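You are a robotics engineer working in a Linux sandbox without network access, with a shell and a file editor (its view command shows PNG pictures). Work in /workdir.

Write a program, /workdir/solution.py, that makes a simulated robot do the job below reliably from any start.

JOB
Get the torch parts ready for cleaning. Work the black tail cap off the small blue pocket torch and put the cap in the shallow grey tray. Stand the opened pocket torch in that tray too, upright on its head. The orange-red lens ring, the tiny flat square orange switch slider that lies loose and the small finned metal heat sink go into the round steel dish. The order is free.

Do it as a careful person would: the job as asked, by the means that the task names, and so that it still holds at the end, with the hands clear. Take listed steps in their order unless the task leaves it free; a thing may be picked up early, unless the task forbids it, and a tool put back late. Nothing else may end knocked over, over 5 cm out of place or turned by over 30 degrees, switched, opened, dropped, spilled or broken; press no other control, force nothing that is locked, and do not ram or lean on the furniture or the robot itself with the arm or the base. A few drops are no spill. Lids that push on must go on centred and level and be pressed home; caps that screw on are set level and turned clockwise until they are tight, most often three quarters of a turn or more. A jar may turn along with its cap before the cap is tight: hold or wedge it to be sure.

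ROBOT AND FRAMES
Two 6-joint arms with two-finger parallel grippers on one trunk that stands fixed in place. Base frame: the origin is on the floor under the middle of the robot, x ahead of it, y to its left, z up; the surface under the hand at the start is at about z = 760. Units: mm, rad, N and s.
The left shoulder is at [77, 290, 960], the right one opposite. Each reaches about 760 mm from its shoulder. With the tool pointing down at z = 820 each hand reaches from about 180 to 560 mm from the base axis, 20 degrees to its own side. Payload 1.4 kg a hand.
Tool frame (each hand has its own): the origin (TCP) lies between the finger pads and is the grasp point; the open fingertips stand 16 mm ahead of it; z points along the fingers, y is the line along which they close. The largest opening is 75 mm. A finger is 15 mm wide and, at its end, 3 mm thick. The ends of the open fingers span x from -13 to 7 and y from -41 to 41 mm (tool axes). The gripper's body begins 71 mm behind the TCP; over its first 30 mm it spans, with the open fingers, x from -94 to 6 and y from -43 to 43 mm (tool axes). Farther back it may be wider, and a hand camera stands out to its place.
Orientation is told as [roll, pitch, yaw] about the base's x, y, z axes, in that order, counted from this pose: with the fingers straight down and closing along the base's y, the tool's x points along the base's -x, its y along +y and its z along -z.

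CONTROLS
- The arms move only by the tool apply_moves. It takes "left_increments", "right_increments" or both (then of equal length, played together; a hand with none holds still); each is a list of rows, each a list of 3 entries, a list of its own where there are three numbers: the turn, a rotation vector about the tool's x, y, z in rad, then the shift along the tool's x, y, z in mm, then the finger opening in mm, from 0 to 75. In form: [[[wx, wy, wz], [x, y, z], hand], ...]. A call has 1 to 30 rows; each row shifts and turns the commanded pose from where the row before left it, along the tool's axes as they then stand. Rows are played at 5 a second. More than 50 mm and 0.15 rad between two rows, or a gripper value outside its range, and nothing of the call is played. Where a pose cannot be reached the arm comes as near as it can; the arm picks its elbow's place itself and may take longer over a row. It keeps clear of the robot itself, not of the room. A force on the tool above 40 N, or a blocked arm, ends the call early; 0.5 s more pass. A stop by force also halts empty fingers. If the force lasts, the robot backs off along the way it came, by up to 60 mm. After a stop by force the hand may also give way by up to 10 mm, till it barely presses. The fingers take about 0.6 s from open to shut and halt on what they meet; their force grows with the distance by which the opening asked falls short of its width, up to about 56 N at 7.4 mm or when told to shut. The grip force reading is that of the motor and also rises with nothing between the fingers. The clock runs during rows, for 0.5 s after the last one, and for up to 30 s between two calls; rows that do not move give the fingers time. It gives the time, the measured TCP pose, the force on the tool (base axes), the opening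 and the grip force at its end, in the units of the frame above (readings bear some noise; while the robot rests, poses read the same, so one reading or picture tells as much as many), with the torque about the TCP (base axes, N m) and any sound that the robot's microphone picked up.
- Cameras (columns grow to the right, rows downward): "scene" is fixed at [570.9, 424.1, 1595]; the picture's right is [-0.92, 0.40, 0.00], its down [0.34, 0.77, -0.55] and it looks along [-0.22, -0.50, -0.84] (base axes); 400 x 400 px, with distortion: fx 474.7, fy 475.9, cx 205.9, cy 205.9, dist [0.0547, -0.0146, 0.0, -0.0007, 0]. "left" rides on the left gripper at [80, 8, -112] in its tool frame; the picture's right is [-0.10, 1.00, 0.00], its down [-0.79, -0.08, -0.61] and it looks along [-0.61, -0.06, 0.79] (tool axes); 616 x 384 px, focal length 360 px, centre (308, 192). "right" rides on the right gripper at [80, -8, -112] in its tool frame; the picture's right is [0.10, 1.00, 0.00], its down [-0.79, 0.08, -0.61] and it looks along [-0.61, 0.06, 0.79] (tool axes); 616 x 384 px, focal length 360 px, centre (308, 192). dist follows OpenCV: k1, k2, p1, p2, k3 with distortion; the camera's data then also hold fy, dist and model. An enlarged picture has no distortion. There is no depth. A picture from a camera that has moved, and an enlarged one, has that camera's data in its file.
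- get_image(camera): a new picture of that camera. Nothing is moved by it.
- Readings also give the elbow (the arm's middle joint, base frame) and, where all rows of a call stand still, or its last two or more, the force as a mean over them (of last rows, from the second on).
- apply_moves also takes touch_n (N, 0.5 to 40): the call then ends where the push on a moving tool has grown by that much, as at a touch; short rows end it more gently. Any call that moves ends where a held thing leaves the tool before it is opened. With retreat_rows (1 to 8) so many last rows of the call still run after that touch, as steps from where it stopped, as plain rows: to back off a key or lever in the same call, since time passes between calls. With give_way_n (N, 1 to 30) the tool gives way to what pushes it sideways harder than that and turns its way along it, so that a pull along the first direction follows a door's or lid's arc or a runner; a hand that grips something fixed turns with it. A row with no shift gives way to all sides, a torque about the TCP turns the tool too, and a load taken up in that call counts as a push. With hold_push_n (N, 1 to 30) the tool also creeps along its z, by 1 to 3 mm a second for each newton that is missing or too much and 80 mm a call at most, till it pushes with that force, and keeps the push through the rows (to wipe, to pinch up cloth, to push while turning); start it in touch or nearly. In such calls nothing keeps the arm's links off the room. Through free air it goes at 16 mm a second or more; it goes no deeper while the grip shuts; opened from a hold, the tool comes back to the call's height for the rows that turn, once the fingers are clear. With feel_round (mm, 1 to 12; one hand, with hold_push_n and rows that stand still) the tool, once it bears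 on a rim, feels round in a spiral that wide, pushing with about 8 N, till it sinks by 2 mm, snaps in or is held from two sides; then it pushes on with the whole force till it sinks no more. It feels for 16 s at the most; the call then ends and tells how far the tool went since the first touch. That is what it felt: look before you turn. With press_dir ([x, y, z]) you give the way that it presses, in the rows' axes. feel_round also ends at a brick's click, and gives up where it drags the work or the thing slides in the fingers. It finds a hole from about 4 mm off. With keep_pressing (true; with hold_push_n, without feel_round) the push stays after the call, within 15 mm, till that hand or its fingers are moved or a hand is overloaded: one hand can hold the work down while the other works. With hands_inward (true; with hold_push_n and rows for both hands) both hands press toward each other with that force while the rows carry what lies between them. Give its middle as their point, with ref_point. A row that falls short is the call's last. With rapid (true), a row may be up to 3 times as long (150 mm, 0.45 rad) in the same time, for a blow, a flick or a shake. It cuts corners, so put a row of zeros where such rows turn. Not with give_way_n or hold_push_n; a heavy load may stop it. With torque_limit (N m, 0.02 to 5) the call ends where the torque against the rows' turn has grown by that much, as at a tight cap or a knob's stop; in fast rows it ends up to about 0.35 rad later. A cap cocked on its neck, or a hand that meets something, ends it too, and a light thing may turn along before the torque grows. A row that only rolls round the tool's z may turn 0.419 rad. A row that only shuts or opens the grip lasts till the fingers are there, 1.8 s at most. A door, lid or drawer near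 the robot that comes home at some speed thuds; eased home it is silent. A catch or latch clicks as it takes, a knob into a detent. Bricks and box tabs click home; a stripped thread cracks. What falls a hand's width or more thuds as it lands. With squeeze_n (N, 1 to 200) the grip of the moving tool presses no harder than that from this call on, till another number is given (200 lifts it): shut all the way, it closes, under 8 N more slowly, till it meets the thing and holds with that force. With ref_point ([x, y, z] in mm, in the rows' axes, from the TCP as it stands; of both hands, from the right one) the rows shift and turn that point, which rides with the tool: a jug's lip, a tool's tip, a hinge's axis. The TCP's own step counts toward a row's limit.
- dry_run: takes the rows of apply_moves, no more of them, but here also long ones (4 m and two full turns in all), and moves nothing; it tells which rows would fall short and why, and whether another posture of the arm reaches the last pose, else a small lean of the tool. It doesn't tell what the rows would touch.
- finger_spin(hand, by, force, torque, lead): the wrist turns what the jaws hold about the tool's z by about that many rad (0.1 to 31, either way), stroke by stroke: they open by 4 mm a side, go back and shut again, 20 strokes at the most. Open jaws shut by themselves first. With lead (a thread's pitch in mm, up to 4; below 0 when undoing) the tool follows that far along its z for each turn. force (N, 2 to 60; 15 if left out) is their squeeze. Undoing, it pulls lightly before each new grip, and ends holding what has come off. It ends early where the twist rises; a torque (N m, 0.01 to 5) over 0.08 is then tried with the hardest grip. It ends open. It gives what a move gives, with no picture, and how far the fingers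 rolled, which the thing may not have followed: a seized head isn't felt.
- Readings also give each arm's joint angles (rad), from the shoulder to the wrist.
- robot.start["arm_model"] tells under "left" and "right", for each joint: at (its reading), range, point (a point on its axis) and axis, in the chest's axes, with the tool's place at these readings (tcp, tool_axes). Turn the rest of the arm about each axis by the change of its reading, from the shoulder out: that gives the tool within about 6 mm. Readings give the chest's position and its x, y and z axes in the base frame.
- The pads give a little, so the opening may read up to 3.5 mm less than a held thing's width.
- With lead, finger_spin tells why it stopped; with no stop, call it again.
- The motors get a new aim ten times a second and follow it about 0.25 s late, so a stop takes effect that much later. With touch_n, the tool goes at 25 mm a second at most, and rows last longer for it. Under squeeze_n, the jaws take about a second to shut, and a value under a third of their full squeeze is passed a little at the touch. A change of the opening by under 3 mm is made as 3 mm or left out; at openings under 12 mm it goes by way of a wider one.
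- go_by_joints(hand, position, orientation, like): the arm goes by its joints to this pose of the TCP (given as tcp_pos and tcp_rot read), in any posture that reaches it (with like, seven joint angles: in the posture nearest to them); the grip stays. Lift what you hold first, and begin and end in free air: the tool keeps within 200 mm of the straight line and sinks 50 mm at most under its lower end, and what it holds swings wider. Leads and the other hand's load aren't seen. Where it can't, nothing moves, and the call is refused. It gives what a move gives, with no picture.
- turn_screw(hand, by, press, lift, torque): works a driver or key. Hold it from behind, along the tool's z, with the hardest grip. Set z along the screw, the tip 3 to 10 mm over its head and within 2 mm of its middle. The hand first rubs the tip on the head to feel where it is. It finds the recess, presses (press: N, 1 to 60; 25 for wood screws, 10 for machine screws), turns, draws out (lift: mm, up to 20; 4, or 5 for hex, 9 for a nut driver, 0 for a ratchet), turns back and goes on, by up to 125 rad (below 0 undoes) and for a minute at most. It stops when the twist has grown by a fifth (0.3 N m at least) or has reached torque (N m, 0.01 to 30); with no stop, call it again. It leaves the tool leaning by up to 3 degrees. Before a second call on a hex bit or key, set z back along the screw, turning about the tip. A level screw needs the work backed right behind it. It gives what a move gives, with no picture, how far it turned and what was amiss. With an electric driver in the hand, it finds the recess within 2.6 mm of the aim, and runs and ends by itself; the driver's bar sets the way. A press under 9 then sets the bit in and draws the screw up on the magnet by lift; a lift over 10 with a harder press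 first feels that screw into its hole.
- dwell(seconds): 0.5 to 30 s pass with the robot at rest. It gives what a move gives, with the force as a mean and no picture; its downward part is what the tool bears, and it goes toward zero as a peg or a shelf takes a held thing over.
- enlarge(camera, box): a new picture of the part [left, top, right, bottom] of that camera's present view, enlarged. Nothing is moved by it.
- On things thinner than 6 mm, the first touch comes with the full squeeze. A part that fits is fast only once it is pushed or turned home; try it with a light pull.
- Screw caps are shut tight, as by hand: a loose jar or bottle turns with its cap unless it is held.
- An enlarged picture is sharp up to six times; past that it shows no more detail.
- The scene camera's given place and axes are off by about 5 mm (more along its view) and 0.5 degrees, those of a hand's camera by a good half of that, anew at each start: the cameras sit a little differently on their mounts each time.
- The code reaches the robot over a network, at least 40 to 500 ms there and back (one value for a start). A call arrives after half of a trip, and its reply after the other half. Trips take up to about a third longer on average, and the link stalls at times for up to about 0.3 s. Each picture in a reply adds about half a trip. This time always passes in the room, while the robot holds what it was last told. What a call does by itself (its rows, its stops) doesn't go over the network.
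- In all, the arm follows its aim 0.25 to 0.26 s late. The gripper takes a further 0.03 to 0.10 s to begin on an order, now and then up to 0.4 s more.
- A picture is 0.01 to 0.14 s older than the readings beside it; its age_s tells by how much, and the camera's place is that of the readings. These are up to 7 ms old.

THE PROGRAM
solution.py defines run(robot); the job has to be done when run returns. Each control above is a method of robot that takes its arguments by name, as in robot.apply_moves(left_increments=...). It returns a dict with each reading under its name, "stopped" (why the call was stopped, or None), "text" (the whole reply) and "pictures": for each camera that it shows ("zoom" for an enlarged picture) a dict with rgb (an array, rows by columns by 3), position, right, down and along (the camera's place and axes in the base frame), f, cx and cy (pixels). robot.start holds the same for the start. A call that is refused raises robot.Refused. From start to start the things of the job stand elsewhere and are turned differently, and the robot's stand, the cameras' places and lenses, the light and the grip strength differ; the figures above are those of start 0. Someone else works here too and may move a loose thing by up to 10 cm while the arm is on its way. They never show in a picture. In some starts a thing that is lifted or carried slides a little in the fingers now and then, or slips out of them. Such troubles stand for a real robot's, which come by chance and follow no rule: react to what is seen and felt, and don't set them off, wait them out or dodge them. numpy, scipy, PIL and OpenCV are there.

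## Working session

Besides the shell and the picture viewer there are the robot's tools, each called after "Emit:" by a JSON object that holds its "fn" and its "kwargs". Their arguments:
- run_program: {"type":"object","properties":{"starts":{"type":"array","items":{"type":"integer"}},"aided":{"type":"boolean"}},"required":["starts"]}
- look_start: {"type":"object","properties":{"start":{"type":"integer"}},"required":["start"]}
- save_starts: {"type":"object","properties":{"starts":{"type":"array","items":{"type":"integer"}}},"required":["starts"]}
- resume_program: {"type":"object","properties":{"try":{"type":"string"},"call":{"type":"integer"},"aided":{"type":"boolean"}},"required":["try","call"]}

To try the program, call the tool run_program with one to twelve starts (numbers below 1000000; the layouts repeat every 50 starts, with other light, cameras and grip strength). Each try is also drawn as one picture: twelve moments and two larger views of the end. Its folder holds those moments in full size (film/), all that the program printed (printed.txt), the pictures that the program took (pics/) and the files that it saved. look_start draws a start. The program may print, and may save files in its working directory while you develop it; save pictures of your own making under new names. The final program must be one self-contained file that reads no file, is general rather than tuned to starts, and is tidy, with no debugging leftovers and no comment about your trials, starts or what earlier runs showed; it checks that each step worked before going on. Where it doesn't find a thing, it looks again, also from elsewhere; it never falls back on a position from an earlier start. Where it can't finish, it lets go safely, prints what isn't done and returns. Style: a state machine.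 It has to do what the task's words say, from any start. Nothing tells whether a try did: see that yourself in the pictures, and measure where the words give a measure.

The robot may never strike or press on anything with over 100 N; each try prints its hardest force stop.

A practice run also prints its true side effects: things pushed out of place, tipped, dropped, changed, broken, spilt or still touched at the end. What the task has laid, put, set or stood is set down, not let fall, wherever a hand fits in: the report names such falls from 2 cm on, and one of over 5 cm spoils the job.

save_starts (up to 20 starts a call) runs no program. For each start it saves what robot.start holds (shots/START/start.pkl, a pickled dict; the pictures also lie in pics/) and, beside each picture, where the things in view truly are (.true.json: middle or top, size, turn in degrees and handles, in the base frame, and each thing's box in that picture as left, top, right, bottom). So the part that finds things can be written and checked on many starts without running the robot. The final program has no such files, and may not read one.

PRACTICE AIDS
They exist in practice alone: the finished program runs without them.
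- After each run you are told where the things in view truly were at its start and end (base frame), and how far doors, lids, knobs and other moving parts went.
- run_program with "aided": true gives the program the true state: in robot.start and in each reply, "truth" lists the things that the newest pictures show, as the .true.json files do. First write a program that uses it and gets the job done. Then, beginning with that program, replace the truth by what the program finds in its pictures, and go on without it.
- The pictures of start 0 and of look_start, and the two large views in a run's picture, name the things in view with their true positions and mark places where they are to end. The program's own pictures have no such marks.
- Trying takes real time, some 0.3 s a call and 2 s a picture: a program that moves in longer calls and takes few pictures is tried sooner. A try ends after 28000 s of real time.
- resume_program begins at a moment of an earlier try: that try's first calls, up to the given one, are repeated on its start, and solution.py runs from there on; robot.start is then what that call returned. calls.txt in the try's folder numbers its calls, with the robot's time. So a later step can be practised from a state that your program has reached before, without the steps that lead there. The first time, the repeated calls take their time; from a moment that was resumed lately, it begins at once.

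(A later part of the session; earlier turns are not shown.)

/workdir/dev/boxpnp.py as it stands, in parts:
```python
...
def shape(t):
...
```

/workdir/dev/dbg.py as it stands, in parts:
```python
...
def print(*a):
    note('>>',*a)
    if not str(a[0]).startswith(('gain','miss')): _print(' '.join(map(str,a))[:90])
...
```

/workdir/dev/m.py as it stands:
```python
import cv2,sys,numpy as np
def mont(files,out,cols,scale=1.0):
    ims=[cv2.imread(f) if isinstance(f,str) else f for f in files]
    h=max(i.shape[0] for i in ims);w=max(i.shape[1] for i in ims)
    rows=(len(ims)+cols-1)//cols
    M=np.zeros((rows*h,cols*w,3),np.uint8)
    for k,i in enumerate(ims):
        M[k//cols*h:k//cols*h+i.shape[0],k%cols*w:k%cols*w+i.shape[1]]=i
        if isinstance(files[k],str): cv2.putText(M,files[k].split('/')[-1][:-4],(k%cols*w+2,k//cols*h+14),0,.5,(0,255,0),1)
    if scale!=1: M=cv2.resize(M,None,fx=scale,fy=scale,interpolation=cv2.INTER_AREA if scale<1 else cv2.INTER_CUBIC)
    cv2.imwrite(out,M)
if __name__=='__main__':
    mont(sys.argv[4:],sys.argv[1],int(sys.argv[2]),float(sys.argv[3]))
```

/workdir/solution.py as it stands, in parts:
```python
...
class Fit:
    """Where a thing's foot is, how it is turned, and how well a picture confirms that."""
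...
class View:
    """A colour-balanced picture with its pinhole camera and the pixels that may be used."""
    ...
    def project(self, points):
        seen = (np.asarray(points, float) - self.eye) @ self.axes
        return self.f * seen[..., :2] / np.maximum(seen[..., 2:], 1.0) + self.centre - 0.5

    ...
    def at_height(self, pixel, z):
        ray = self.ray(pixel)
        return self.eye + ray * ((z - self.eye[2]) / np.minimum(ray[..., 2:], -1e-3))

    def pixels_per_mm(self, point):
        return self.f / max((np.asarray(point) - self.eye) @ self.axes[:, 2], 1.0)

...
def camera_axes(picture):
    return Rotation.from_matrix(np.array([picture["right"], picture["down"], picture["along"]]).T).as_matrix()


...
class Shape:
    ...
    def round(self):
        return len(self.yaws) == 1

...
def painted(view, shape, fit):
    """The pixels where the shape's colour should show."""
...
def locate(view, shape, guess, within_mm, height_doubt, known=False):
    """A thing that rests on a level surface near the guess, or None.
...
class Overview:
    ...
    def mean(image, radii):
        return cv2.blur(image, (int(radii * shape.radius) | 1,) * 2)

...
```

View /tmp/a.png

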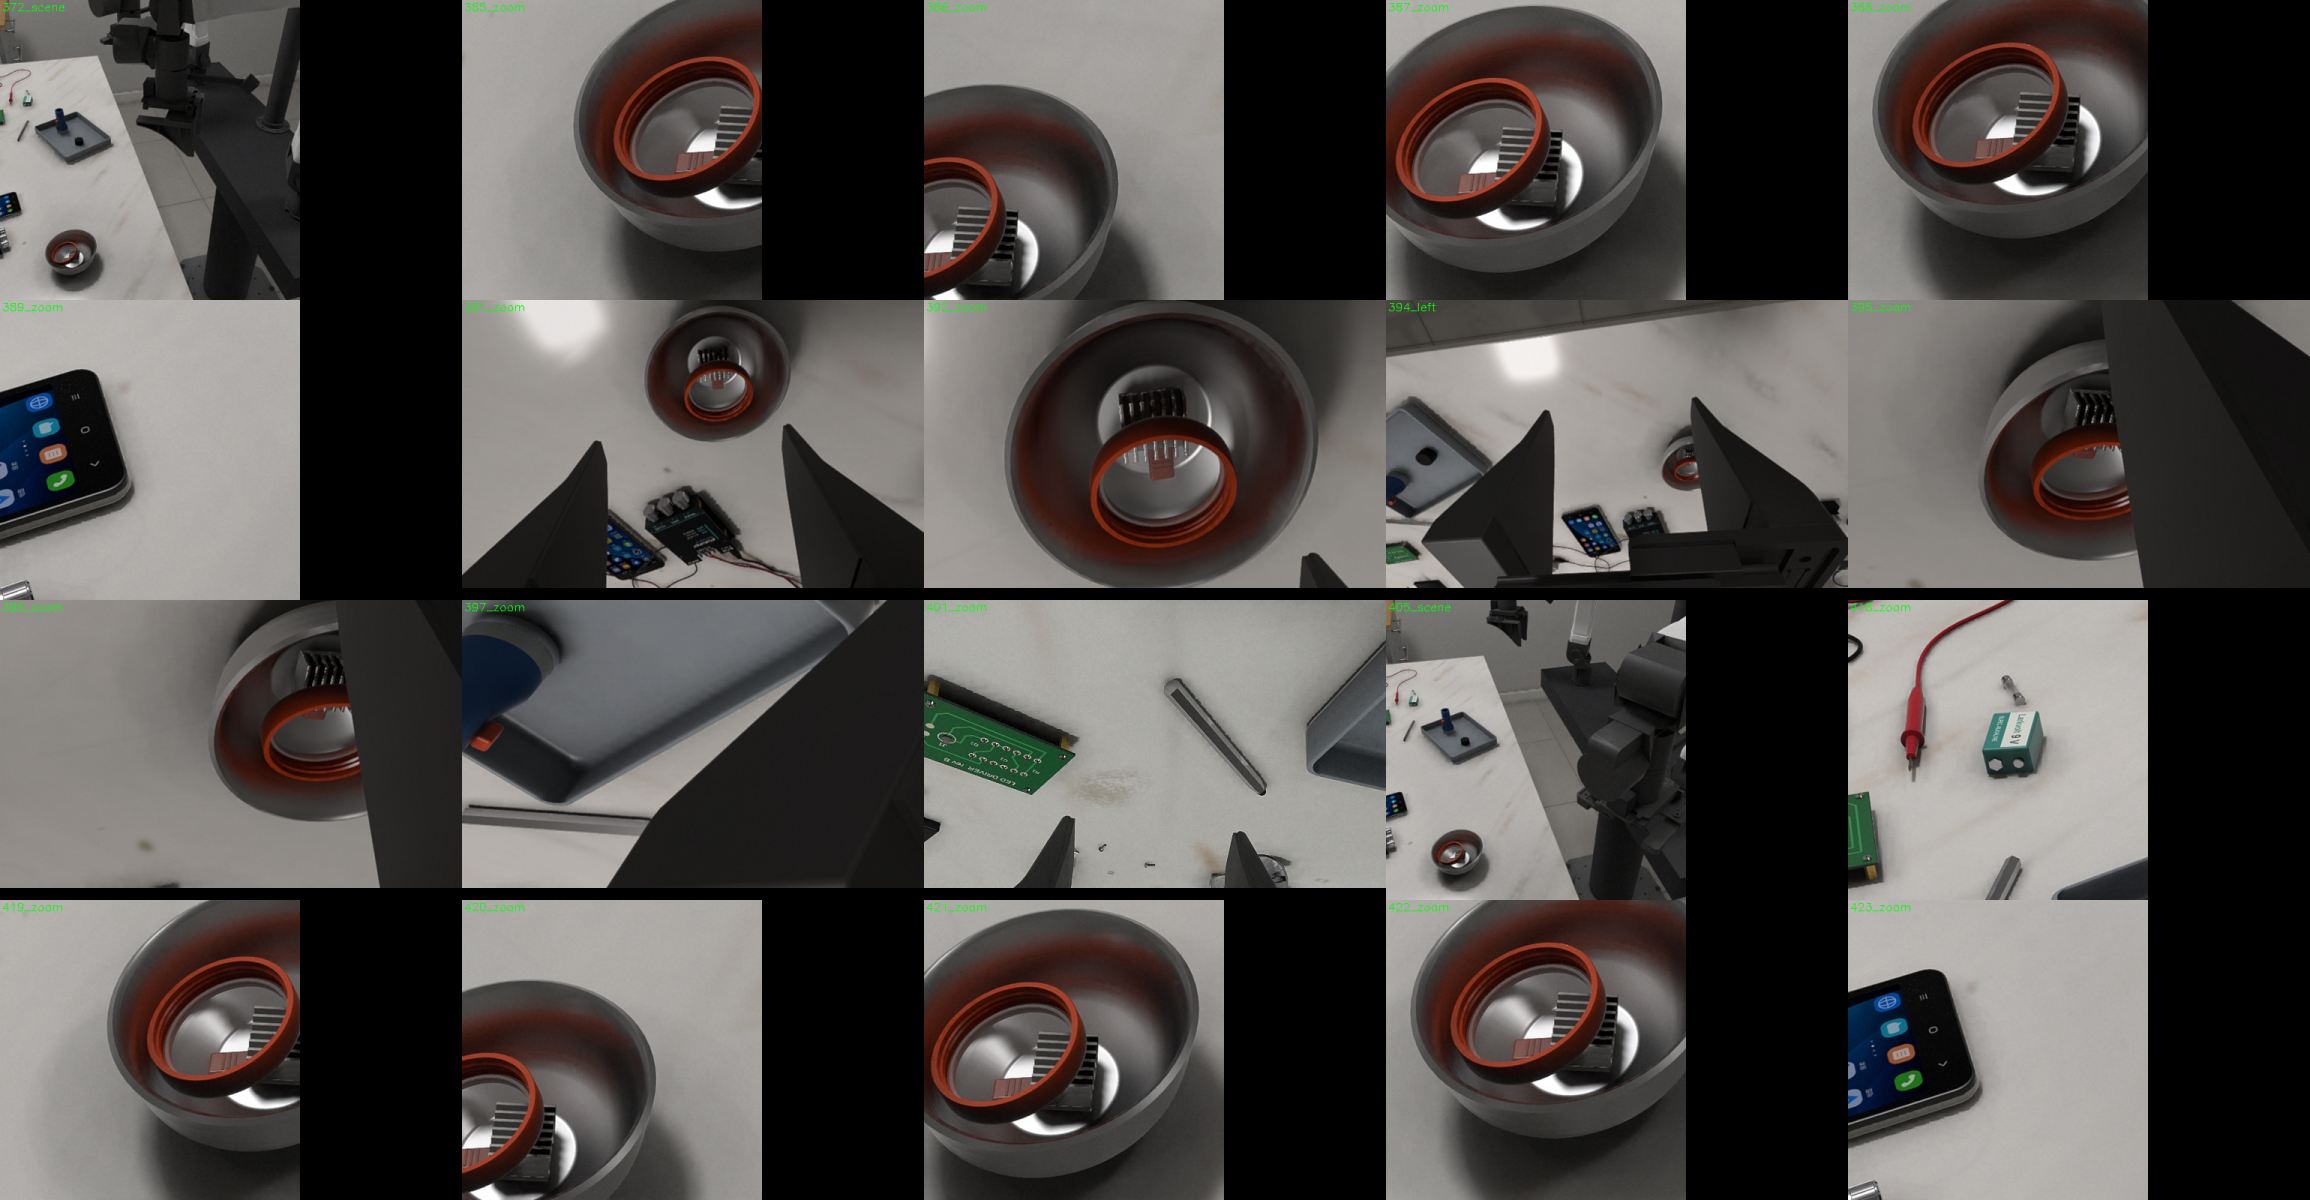

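```bash
cd /workdir/runs/027_start37; sed -n 270,350p calls.txt | grep -v enlarge | tr '\n' ';'; echo; ls pics | grep png | sed -n 235,330p | tr '\n' ' '
```

```text
279 415.9 s apply_moves;280 419.7 s apply_moves;281 419.9 s get_image;299 433.0 s apply_moves;302 436.9 s apply_moves;303 437.1 s get_image;309 443.2 s apply_moves;310 445.9 s apply_moves;311 447.4 s apply_moves;312 451.0 s apply_moves;313 451.2 s get_image;332 469.4 s apply_moves;333 473.0 s apply_moves;334 473.3 s get_image;
440_zoom.png 441_zoom.png 442_zoom.png 443_zoom.png 445_zoom.png 446_zoom.png 448_left.png 449_zoom.png 450_zoom.png 451_zoom.png 457_scene.png 458_zoom.png 459_zoom.png 460_zoom.png 461_zoom.png 462_zoom.png 463_zoom.png 464_zoom.png 465_zoom.png 466_zoom.png 467_zoom.png 468_zoom.png 469_zoom.png 470_zoom.png 471_zoom.png 472_zoom.png 473_zoom.png 474_zoom.png 475_zoom.png 478_scene.png 479_zoom.png 480_zoom.png 481_zoom.png 482_zoom.png 483_zoom.png 484_zoom.png 485_zoom.png 486_zoom.png 487_zoom.png 488_zoom.png 489_zoom.png 490_zoom.png 493_zoom.png 495_zoom.png 501_scene.png 502_zoom.png 503_zoom.png 504_zoom.png 505_zoom.png 506_zoom.png 507_zoom.png 508_zoom.png 509_zoom.png 510_zoom.png 511_zoom.png 512_zoom.png 513_zoom.png 514_zoom.png 515_zoom.png 516_zoom.png 517_zoom.png 518_zoom.png 519_zoom.png 522_scene.png 523_zoom.png 524_zoom.png 525_zoom.png 526_zoom.png 527_zoom.png 528_zoom.png 529_zoom.png 530_zoom.png 531_zoom.png 532_zoom.png 533_zoom.png 534_zoom.png 535_zoom.png 536_zoom.png 537_zoom.png 538_zoom.png 539_zoom.png 541_zoom.png 542_zoom.png 544_left.png 545_zoom.png 546_zoom.png 547_zoom.png 548_zoom.png 549_zoom.png 550_zoom.png 555_scene.png 556_zoom.png 557_zoom.png 558_zoom.png 559_zoom.png 560_zoom.png 
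```

```bash
cd /workdir/runs/027_start37/pics; ls | grep png | sort -n | head -n 3; ls | grep -v zoom | grep png | sort -n | tr '\n' ' '; grep -n -v enlarge ../calls.txt | sed -n 95,135p | cut -d: -f2 | tr '\n' ';'
```

```text
000_left.png
000_right.png
000_scene.png
000_left.png 000_right.png 000_scene.png 006_scene.png 140_scene.png 180_scene.png 222_scene.png 273_scene.png 296_scene.png 318_scene.png 340_left.png 351_scene.png 372_scene.png 394_left.png 405_scene.png 426_scene.png 448_left.png 457_scene.png 478_scene.png 501_scene.png 522_scene.png 544_left.png 555_scene.png 576_scene.png 144 233.0 s apply_moves;145 234.8 s apply_moves;146 236.6 s apply_moves;147 238.1 s apply_moves;150 243.0 s apply_moves;151 243.3 s get_image;160 255.1 s apply_moves;162 258.5 s apply_moves;164 260.6 s apply_moves;165 261.8 s apply_moves;166 262.9 s apply_moves;167 264.1 s apply_moves;168 265.3 s apply_moves;169 267.0 s apply_moves;170 268.8 s apply_moves;172 271.9 s apply_moves;173 273.5 s apply_moves;174 275.7 s apply_moves;175 278.9 s apply_moves;177 281.5 s apply_moves;179 283.6 s apply_moves;180 284.8 s apply_moves;181 286.6 s apply_moves;182 288.3 s apply_moves;183 290.2 s apply_moves;184 292.0 s apply_moves;185 293.9 s apply_moves;186 295.3 s apply_moves;189 300.8 s apply_moves;190 301.1 s get_image;206 318.4 s apply_moves;208 320.7 s apply_moves;210 322.5 s apply_moves;211 323.7 s apply_moves;212 325.4 s apply_moves;213 327.2 s apply_moves;215 328.8 s apply_moves;216 330.0 s apply_moves;217 331.1 s apply_moves;218 332.9 s apply_moves;219 334.7 s apply_moves;
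```

```bash
cd /workdir/runs/027_start37/pics; F=$(ls | grep png | sort -n | awk -F_ '$1>=284 && $1<=295 || $1>=308 && $1<=317 || $1>=335 && $1<=347'); echo $F; python3 /workdir/dev/m.py /tmp/a.png 6 0.55 $F
```

```text
284_zoom.png 285_zoom.png 286_zoom.png 288_zoom.png 291_zoom.png 308_zoom.png 309_zoom.png 310_zoom.png 311_zoom.png 312_zoom.png 313_zoom.png 314_zoom.png 335_zoom.png 337_zoom.png 338_zoom.png 340_left.png 341_zoom.png 342_zoom.png 343_zoom.png 344_zoom.png 345_zoom.png
```

View /tmp/a.png

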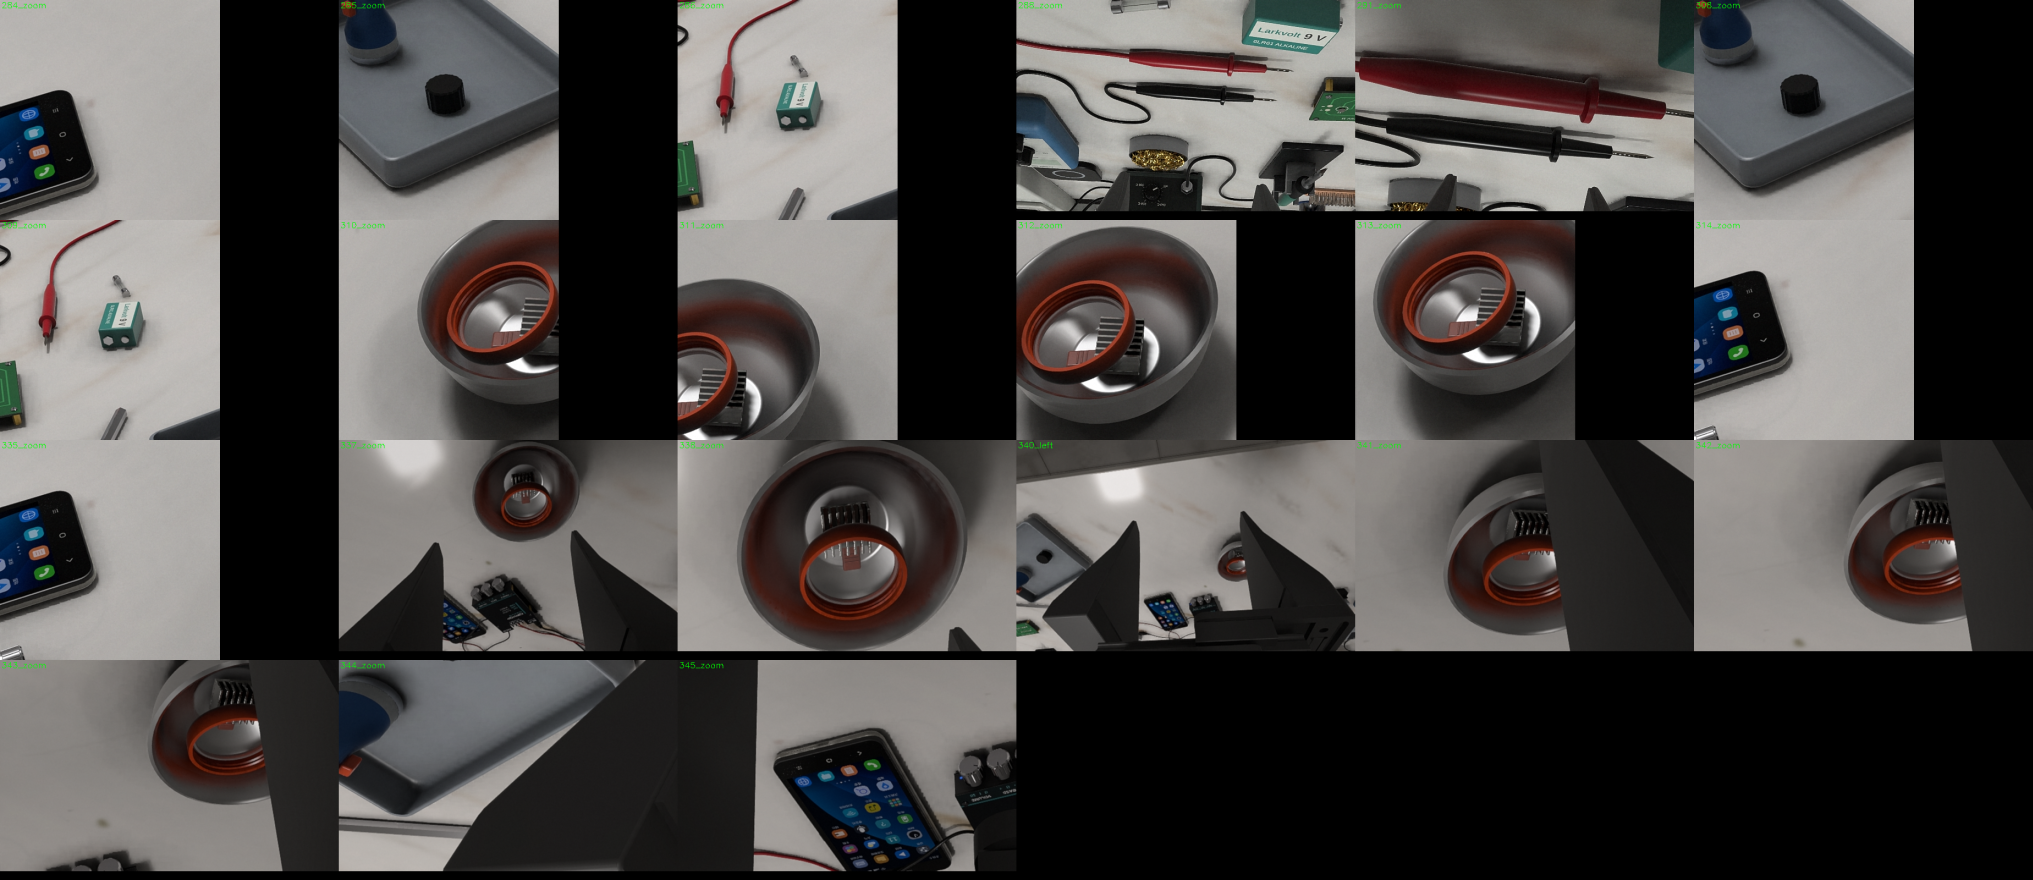

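```bash
cd /workdir; ls runs | tr '\n' ' ' | cut -c1-1500; echo; ls runs/027_start37; cat runs/027_start37/pics/286_zoom.json; echo; cat runs/027_start37/pics/344_zoom.json; echo; cat dev/p2_hand.py; nproc
```

```text
003_start0 004_start0 005_start0 006_start0 007_start0 008_start0 009_start0 010_start0 010_start1 010_start10 010_start11 010_start2 010_start3 010_start4 010_start5 010_start6 010_start7 010_start8 010_start9 011_start3 012_start0 013_start0 014_start1 014_start2 014_start3 014_start4 014_start5 014_start6 015_start1 015_start6 015_start8 016_start1 016_start10 016_start4 016_start5 016_start6 016_start7 016_start8 016_start9 017_start11 017_start12 017_start13 017_start14 017_start15 017_start16 017_start17 017_start18 017_start19 017_start20 018_start15 018_start17 018_start18 018_start19 019_start15 019_start19 019_start21 019_start22 019_start23 019_start24 019_start25 019_start26 020_start21 020_start22 020_start23 020_start24 020_start25 020_start26 021_start11 021_start2 021_start27 021_start28 021_start29 021_start3 022_start11 022_start2 022_start27 022_start28 022_start29 022_start3 023_start2 023_start21 023_start22 023_start23 024_start21 024_start22 024_start23 024_start24 024_start25 025_start21 025_start22 025_start26 026_start50 026_start51 026_start54 026_start55 026_start56 026_start57 026_start58 026_start59 026_start60 026_start62 026_start63 026_start64 027_start30 027_start31 027_start32 027_start33 027_start34 027_start35 027_start36 027_start37 027_start38 027_start39 

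calls.txt
film
film.png
pics
printed.txt
solution.py
{"position": [483.1, 718.9, 1388.0], "right": [-0.9637, 0.2669, 0.0], "down": [0.1584, 0.5719, -0.8049], "along": [-0.2148, -0.7757, -0.5935], "f": 2931.4, "cx": 1227.6, "cy": 613.0, "age_s": 0.021}
{"position": [227.0, 139.8, 1108.0], "right": [0.0979, 0.9952, 0.002], "down": [0.7923, -0.0792, 0.6049], "along": [0.6023, -0.0577, -0.7962], "f": 1439.1, "cx": 1232.0, "cy": -132.0, "age_s": 0.051}
# ---------------------------------------------------------------- the arms

class Chain:
    """Kinematics of one arm, from the robot's own model."""

    JOINTS = [0, 1, 3, 4, 5, 6]
    SLACK = np.array([4, 13, 8, 6, 5, 5]) / 1000  # friction stops each joint this far short of its command

    def __init__(self, model, chest):
        self.q0, self.limits, self.points, axes = (np.array(model[key], float)[self.JOINTS]
                                                   for key in ("at", "range", "point", "axis"))
        self.points, self.axes = self.points + chest, unit(axes)
        self.tcp = np.array(model["tcp"]) + chest
        self.tool = Rotation.from_matrix(np.array(model["tool_axes"]).T).as_matrix()
        self.base = self.points[0] * [1, 1, 0]

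    def forward(self, q):
        R, t, axes, points = np.eye(3), np.zeros(3), [], []
        for axis, point, angle in zip(self.axes, self.points, q - self.q0):
            axes.append(R @ axis)
            points.append(R @ point + t)
            joint = turn(axis * angle)
            R, t = R @ joint, t + R @ (point - joint @ point)
        return R @ self.tcp + t, R @ self.tool, np.array(axes), np.array(points)

    def inverse(self, p, R):
        """Joint angles for a pose, and how far they stay from their limits (negative: out of reach)."""
        q = np.array([heading(p - self.base) * self.axes[0, 2], 0.7, 1.4, 0.6, np.pi / 2, 0.0])
        for _ in range(40):
            at, tool, axes, points = self.forward(q)
            error = np.r_[p - at, 200 * turn_vector(R @ tool.T)]
            if np.linalg.norm(error) < 0.05:
                return q, float(np.minimum(q - self.limits[:, 0], self.limits[:, 1] - q).min())
            jacobian = np.vstack([np.cross(axes, at - points).T, 200 * axes.T])
            step = np.linalg.solve(jacobian.T @ jacobian + 25 * np.eye(6), jacobian.T @ error)
            q = q + step * min(1.0, 0.4 / np.abs(step).max())
        return q, -1.0


def tool_axes(azimuth, lean=0.0, roll=0.0):
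    """Fingers down and leaning toward an azimuth, the camera behind them, then rolled about the fingers."""
    return turn(UP * azimuth) @ turn([0, -lean, 0]) @ DOWNWARD @ turn(UP * roll)


def interpolated(start, end, step_mm=30.0, step_rad=0.12):
    (p0, R0), (p1, R1) = start, end
    w = turn_vector(R0.T @ R1)
    count = int(max(1, np.ceil(np.linalg.norm(p1 - p0) / step_mm), np.ceil(np.linalg.norm(w) / step_rad)))
    return [(p0 + (p1 - p0) * k / count, R0 @ turn(w * k / count)) for k in range(1, count + 1)]


def eased(count):
    """Shares of a way, up to the whole of it, in steps that start and end gently."""
    return np.sin(np.linspace(0, np.pi / 2, count + 1)[1:]) ** 1.7


def drawn_back(p, R, height=CRUISE):
    """The position from which the tool comes to p along its fingers, starting at this height."""
    return p - R[:, 2] * max(height - p[2], 0.0) / max(-R[2, 2], 0.3)


class Rig:
    """The robot, with its newest readings."""

    def __init__(self, robot):
        self.robot, self.start, self.readings = robot, robot.start, robot.start

    def call(self, control, **arguments):
        reply = getattr(self.robot, control)(**arguments)
        if "left_tcp_pos" in reply:
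            self.readings = reply
        return reply

    def picture(self, camera, box=None):
        if box is None:
            return self.call("get_image", camera=camera)["pictures"][camera]
        return self.call("enlarge", camera=camera, box=[int(round(v)) for v in box])["pictures"]["zoom"]


def box_round(pixels, size, narrowest):
    """A box of the picture's own proportions that holds the pixels and lies inside the picture."""
    size = np.array(size, float)
    low, high = pixels.min(axis=0), pixels.max(axis=0)
    half = size / 2 * np.clip(((high - low) / size).max(), narrowest, 1.0)
    middle = np.clip((low + high) / 2, half, size - half)
    return np.r_[middle - half, middle + half]


class Hand:
    """One arm with its gripper and camera."""

    OPEN = 75.0
    FINGER = np.array([[5, 0, 16], [5, 3, 16], [-6, 0, 16], [-6, 3, 16], [6, 2, -56], [6, 24, -60],
                       [-30, 0, -8], [-94, 6, -62], [-94, 24, -62]], float)
    BODY = np.array([[x, y, z] for x in (-94, 6) for y in (-90, 90) for z in (-63, -71)], float)

    def __init__(self, rig, side):
        self.rig, self.side = rig, side
        self.mirror = np.array([1.0, 1.0 if side == "left" else -1.0, 1.0])
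        start = rig.start
        self.chain = Chain(start["arm_model"][side], np.array(start["chest position"], float))
        self.asked_opening = min(self.opening, self.OPEN)
        picture = start["pictures"][side]
        self.lens = picture["f"], np.array([picture["cx"], picture["cy"]]), picture["rgb"].shape[1::-1]
        self.camera_axes = self.R.T @ camera_axes(picture)
        self.camera_place = self.R.T @ (picture["position"] - self.p)
        self.camera_shift = np.zeros(3)
        self.trail = np.zeros(6)
        self.load, self.held, self.load_width, self.load_lean = None, None, 0.0, 0.0

    def reading(self, name):
        return np.array(self.rig.readings[f"{self.side}_{name}"], float)

    @property
    def p(self):
        return self.reading("tcp_pos")

    @property
    def R(self):
        return Rotation.from_euler("xyz", self.reading("tcp_rot")).as_matrix() @ DOWNWARD

    @property
    def pose(self):
        return self.p, self.R

    @property
    def joints(self):
        return self.reading("joint angles")[Chain.JOINTS]

    @property
    def opening(self):
        return float(self.reading("opening"))

    @property
    def carried(self):
        """Where the load is."""
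        return Fit(*self.pose).carrying(self.held)

    def resting_point(self, R):
        """The tool's point that lies under the load's middle, level with its lowest point, at this orientation."""
        hull = self.held.place(self.load.hull) @ R.T
        return R.T @ np.r_[(hull.min(axis=0) + hull.max(axis=0))[:2] / 2, hull[:, 2].min()]

    def azimuth(self, point):
        return heading(point - self.chain.base)

    def reaches(self, p, R, spare=0.0):
        """Whether the arm reaches a pose, with so many mm to spare."""
        return self.chain.inverse(p + spare * level(self.azimuth(p)), R)[1] > 0.08

    def run(self, poses, pause=0, **options):
        """Runs through the poses, counted from where the tool is read to be."""
        rows, (p0, R0), start = [], self.pose, self.joints
        for p, R in poses:
            rows.append([turn_vector(R0.T @ R).tolist(), (R0.T @ (p - p0)).tolist(), float(self.asked_opening)])
            p0, R0 = p, R
        rows += [[[0, 0, 0], [0, 0, 0], float(self.asked_opening)]] * pause
        for first in range(0, len(rows), 30):
            reply = self.rig.call("apply_moves", **{f"{self.side}_increments": rows[first:first + 30]}, **options)
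            if reply["stopped"]:
                raise Trouble(f"the {self.side} arm was stopped: {reply['stopped']}")
        moved = self.joints - start
        self.trail = np.where(np.abs(moved) > 0.0035, np.sign(moved) * Chain.SLACK, self.trail)

    def move(self, p, R, within=np.inf):
        """Goes straight to a pose, taking up the joints' slack, and corrects until it is close enough."""
        for _ in range(5):
            (p0, R0), q = self.pose, self.joints
            wanted = self.chain.inverse(p, R)[0] - self.chain.inverse(p0, R0)[0]
            trail = np.where(np.abs(wanted) > 0.0015, np.sign(wanted) * Chain.SLACK, self.trail)
            (here, axes), (lead, lead_axes) = (self.chain.forward(at)[:2] for at in (q, q + trail - self.trail))
            w = turn_vector(R0.T @ R)
            count = 2 + int(max(np.linalg.norm(p - p0) / 20, np.linalg.norm(w) / 0.07,
                                min(np.abs(wanted).max() / 0.06, 12)))
            self.trail = trail
            self.run([(p0 + (p - p0) * share + lead - here, lead_axes @ axes.T @ R0 @ turn(w * share))
                      for share in eased(count)])
            if np.linalg.norm(self.p - p) < within:
                return

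    def travel(self, p, R, within=np.inf, step=35.0):
        """Goes to a distant pose by an even turn of all joints."""
        end, margin = self.chain.inverse(p, R)
        if margin < 0:
            raise Trouble(f"out of the {self.side} arm's reach")
        start = self.joints
        poses = [self.pose]
        for share in eased(int(np.abs(end - start).max() / 0.08) + 2):
            at, tool = self.chain.forward(start + (end - start) * share)[:2]
            at[2] = max(at[2], min(self.p[2], p[2]))
            poses += interpolated(poses[-1], (at, tool), step, 0.14)
        self.run(poses[1:])
        if np.linalg.norm(self.p - p) > within:
            self.move(p, R, within)

    def rise(self):
        """Goes up to the cruising height: straight up where the arm can, else back along the fingers."""
        p, R = self.pose
        if p[2] < CRUISE - 10:
            above = np.r_[p[:2], CRUISE]
            self.move(above if self.reaches(above, R, 30) else drawn_back(p, R), R)

    def fly(self, p, R):
        """Goes to a distant pose above all that stands on the table."""
        self.rise()
        self.travel(p, R)

    def grip(self, opening, squeeze=200.0):
        self.asked_opening = opening
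        self.run([], pause=2, squeeze_n=squeeze)
        return self.opening

    def shut_gently(self):
        """Shuts the fingers slowly and lightly, so that a thing that may roll is not shot out from between them."""
        for _ in range(5):
            before = self.opening
            if before - self.grip(0.0, 6.0) < 1.0:
                return

    def grasp(self, shape, fit, width, squeeze, lean):
        """Shuts the fingers on a thing of this width, which can be set down with the tool at this lean."""
        self.note_load(fit)
        opening = self.grip(0.0, squeeze)
        if not -4.5 < opening - width < max(2.0, 0.2 * width):
            raise Trouble(f"the {self.side} fingers shut to {opening:.1f} mm instead of {width:.0f}")
        self.load, self.load_width, self.load_lean = shape, opening, lean

    def note_load(self, fit):
        self.held = Fit(self.R.T @ (fit.p - self.p), self.R.T @ fit.R)

    def holds(self):
        return self.load is not None and self.opening > 0.5 * self.load_width

    def check_load(self):
        if not self.holds():
            raise Trouble(f"the {self.side} hand has lost its load")

    def release(self, opening):
        self.load = None
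        self.grip(min(opening, self.OPEN))

    def touch_down(self, distance):
        """Sinks until the tool rests on something, which is expected that far below. Returns whether it does."""
        lowest = self.p[2] - distance - 25
        self.move(self.p - UP * max(distance - 8, 4), self.R)
        for _ in range(12):
            before = self.p[2]
            self.run([], pause=5, hold_push_n=3, press_dir=(self.R.T @ -UP).tolist())
            if self.p[2] < lowest:
                break
            if before - self.p[2] < 1.3:
                return True
        return False

    def calibrate_camera(self):
        """Finds where the camera really sits from the fingertips in its picture. Returns whether that worked."""
        f, centre, size = self.lens
        tips = Fingertips(self.opening)
        points = np.vstack([stretch[1] for stretch in tips.outline(None)])
        seen = (np.vstack([points + 9, points - 9]) - self.camera_place) @ self.camera_axes
        picture = self.rig.picture(self.side, box_round(f * seen[:, :2] / seen[:, 2:] + centre, size, 0.2))
        view = View(picture["rgb"], self.camera_place, self.camera_axes, picture["f"], (picture["cx"], picture["cy"]))
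        nominal, spread = Fit(np.zeros(3)), [5, 5, 5, 0.005, 0.005, 0.005]
        fit = max((refine(view, tips, Fit([x, y, 0]), spread, 4.0, nominal)
                   for x in (-5, 0, 5) for y in (-3, 0, 3)), key=lambda candidate: candidate.support)
        if fit.support < 0.6:
            return False
        self.camera_shift = -fit.p
        return True

    def look(self, at=None, radius=0.0):
        """A view from the hand's camera, enlarged round a point if one is given, with the gripper masked out."""
        f, centre, size = self.lens
        box = None
        if at is not None:
            seen = (self.R.T @ (at - self.p) - self.camera_place - self.camera_shift) @ self.camera_axes
            box = box_round(f * (seen[:2] + [[-radius], [radius]]) / max(seen[2], 1.0) + centre, size, 0.25)
        picture = self.rig.picture(self.side, box)
        axes = camera_axes(picture)
        R = axes @ self.camera_axes.T
        centre = np.array([picture["cx"], picture["cy"]])
        hidden = np.zeros(picture["rgb"].shape[:2], np.uint8)
        finger = self.FINGER + [0, self.opening / 2, 0]
        for part in (finger, finger * [1, -1, 1], self.BODY):
            seen = (part - self.camera_place - self.camera_shift) @ self.camera_axes
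            pixels = picture["f"] * seen[:, :2] / seen[:, 2:] + centre
            cv2.fillConvexPoly(hidden, cv2.convexHull(np.int32(pixels)), 1)
        usable = cv2.dilate(hidden, np.ones((5, 5), np.uint8)) == 0
        return View(picture["rgb"], picture["position"] + R @ self.camera_shift, axes, picture["f"], centre, usable)


2
```

```bash
cd /workdir/dev; cat > t_like.py <<'EOF'
import sys, glob, json, pickle, os
sys.path.insert(0,'/workdir')
import numpy as np, cv2
import solution as S
from multiprocessing import Pool
def load(f):
    j=json.load(open(f[:-4]+'.json')); rgb=cv2.imread(f)[...,::-1]
    return S.View(rgb,j['position'],S.camera_axes(j),j['f'],(j['cx'],j['cy'])),rgb
def feats(v,fit):
    m=S.painted(v,S.SLIDER,fit); s=v.pixels_per_mm(fit.p)
    d=cv2.distanceTransform(np.uint8(~m),cv2.DIST_L2,3)/s
    core=cv2.erode(np.uint8(m),np.ones((3,3),np.uint8))>0
    r,g,b=np.median(v.rgb[core],axis=0)
    ring=(d>2)&(d<7)
    px=v.rgb[ring]; grey=px.mean(1); sat=np.ptp(px,axis=1)/(grey+15)
    return dict(rgb=(r,g,b),hue=(g-b)/(r-g+1),bare=np.mean((grey>70)&(sat<0.3)),grey=np.median(grey))
def do(run):
    out=[]
    for f in sorted(glob.glob(run+'/pics/*_zoom.json')):
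        j=json.load(open(f))
        if j['position'][2]<1250 or j['f']<2200: continue
        f=f[:-5]+'.png'
        v,rgb=load(f)
        h,w=rgb.shape[:2]
        if v.colours['orange'][h//2-40:h//2+40,w//2-40:w//2+40].sum()<60: continue
        spot=v.at_height([w/2,h/2],761.5)-S.UP*1.5
        fit=S.locate(v,S.SLIDER,S.Fit(spot),15,0.3)
        if fit is None: continue
        c=np.int32(v.project(fit.p))
        crop=np.pad(rgb,((60,60),(60,60),(0,0)))[c[1]:c[1]+120,c[0]:c[0]+120]
        out.append(dict(f=f,support=fit.support,p=fit.p,crop=crop,**feats(v,fit)))
    return out
if __name__=='__main__':
    runs=[r for k in ('019','022','026','027') for r in sorted(glob.glob('/workdir/runs/%s_*'%k))]
    res=sum(Pool(2).map(do,runs,1),[])
    pickle.dump(res,open('/tmp/like.pkl','wb'))
    print(len(res))
EOF
time python3 t_like.py
cat > t_like2.py <<'EOF'
import pickle,cv2,numpy as np,m
res=pickle.load(open('/tmp/like.pkl','rb'))
best={}
for r in res:
    k=(r['f'].split('/')[3],tuple(np.round(r['p'][:2]/30)))
    best.setdefault(k,[]).append(r)
ims=[]
for k,rs in best.items():
    r=max(rs,key=lambda r:r['support']); lo=min(x['support'] for x in rs)
    im=np.ascontiguousarray(r['crop'][...,::-1])
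    if im.shape[:2]!=(120,120): continue
    for i,t in enumerate(['%s'%k[0][2:].replace('_start','/'),'%.2f-%.2f'%(lo,r['support'])]): cv2.putText(im,t,(1,12+13*i),0,.42,(0,255,0),1)
    cv2.putText(im,'h%.2f b%.2f'%(r['hue'],r['bare']),(1,116),0,.42,(255,255,0),1)
    ims.append((r['support'],im))
ims.sort(key=lambda x:-x[0])
m.mont([i for _,i in ims],'/tmp/a.png',14); print(len(ims))
EOF
python3 t_like2.py
```

```text
287
130
real	0m20.122s
user	0m31.806s
sys	0m1.367s
```

View /tmp/a.png

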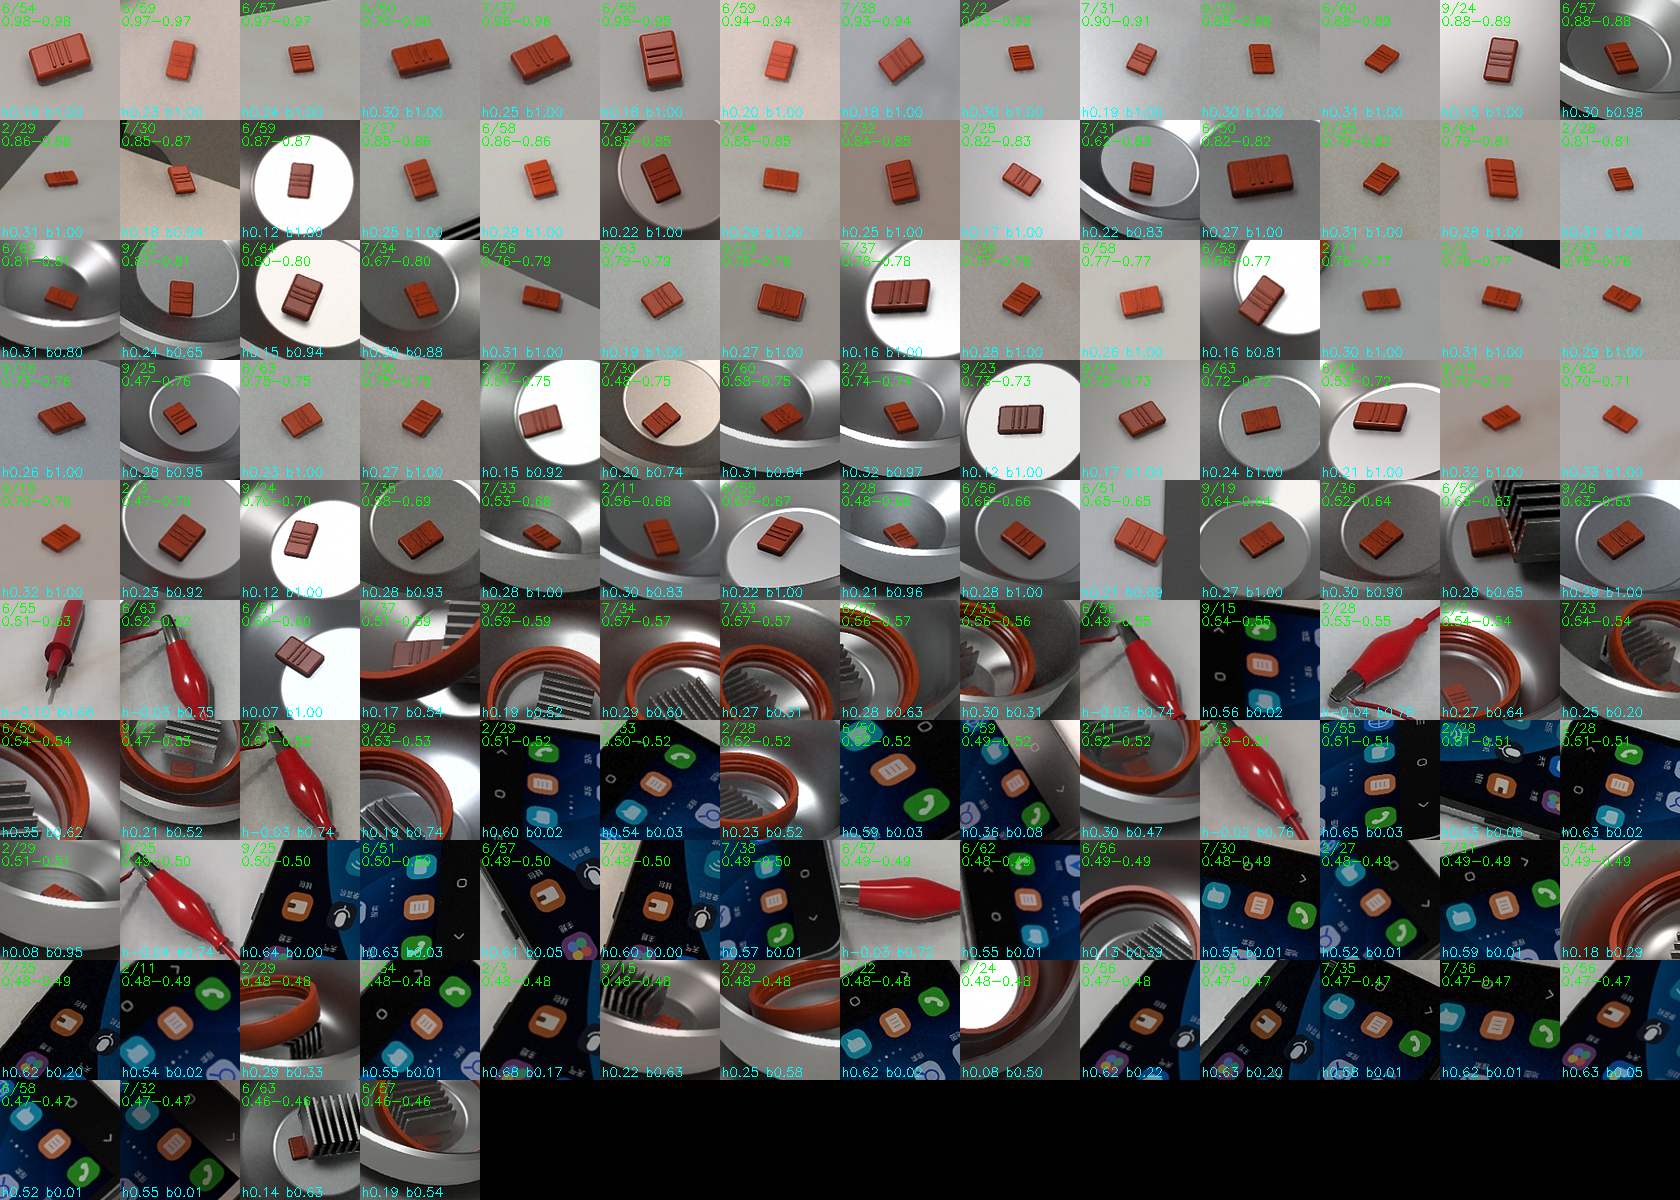

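```bash
cd /workdir/runs/027_start34; cat printed.txt; cd pics; F=$(ls | grep scene.png | sort -n); echo $F; python3 /workdir/dev/m.py /tmp/a.png 6 0.9 $F; cat ../../027_start3[0268]/printed.txt
```

```text
000_scene.png 006_scene.png 142_scene.png 187_scene.png 234_scene.png 284_scene.png
take: the lens ring is not where it was
take: the lens ring is not where it was
take: the switch slider is not where it was
put: the left arm was stopped: stopped in row 4 (left hand): the held thing left the tool; the commanded pose is now the measured one
take: the lens ring is not where it was
```

View /tmp/a.png

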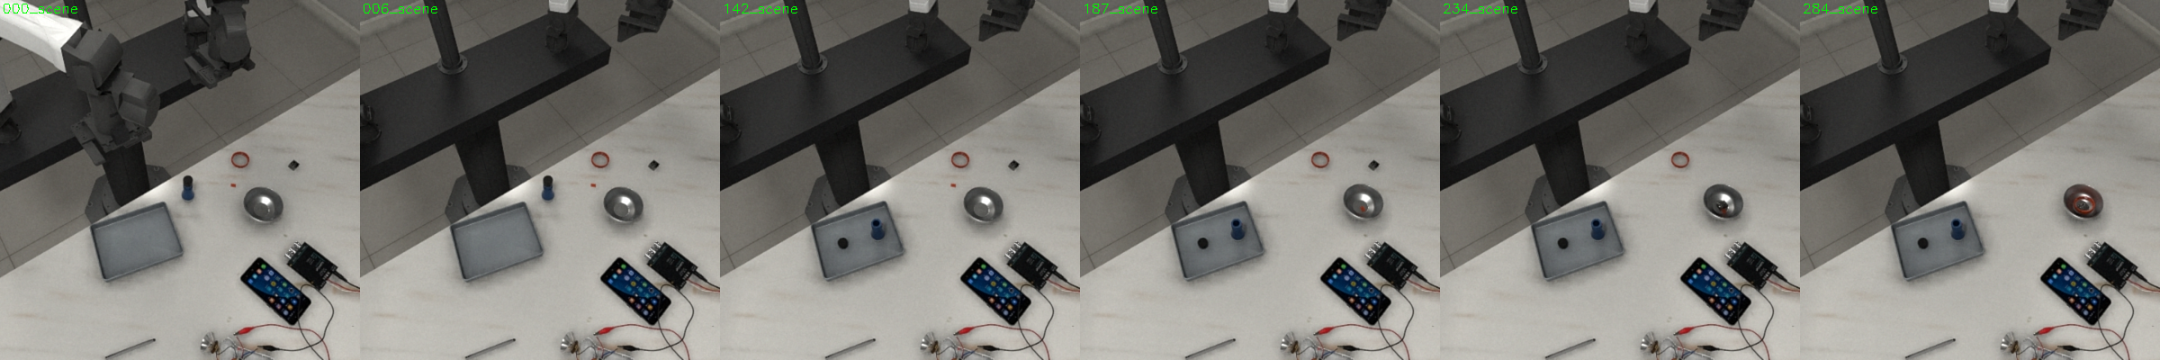

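```bash
cd /workdir/dev; cat > t_34.py <<'EOF'
import sys,glob,json; sys.path.insert(0,'/workdir')
import numpy as np, cv2, solution as S, m
from t_like import load
fs=[]
for f in sorted(glob.glob('/workdir/runs/027_start34/pics/*_zoom.json')):
    n=int(f.split('/')[-1][:3]); j=json.load(open(f))
    if 142<n<187 and j['position'][2]<1250: fs.append(f[:-5]+'.png'); print(n,j['position'])
m.mont(fs,'/tmp/a.png',5,0.6)
EOF
python3 t_34.py
```

```text
157 [347.3, 45.3, 973.6]
159 [390.1, 55.9, 869.3]
165 [394.6, 57.8, 854.7]
171 [411.0, 208.6, 995.4]
174 [486.3, 233.5, 910.7]
184 [407.4, 215.0, 994.0]
185 [407.4, 215.0, 993.9]
```

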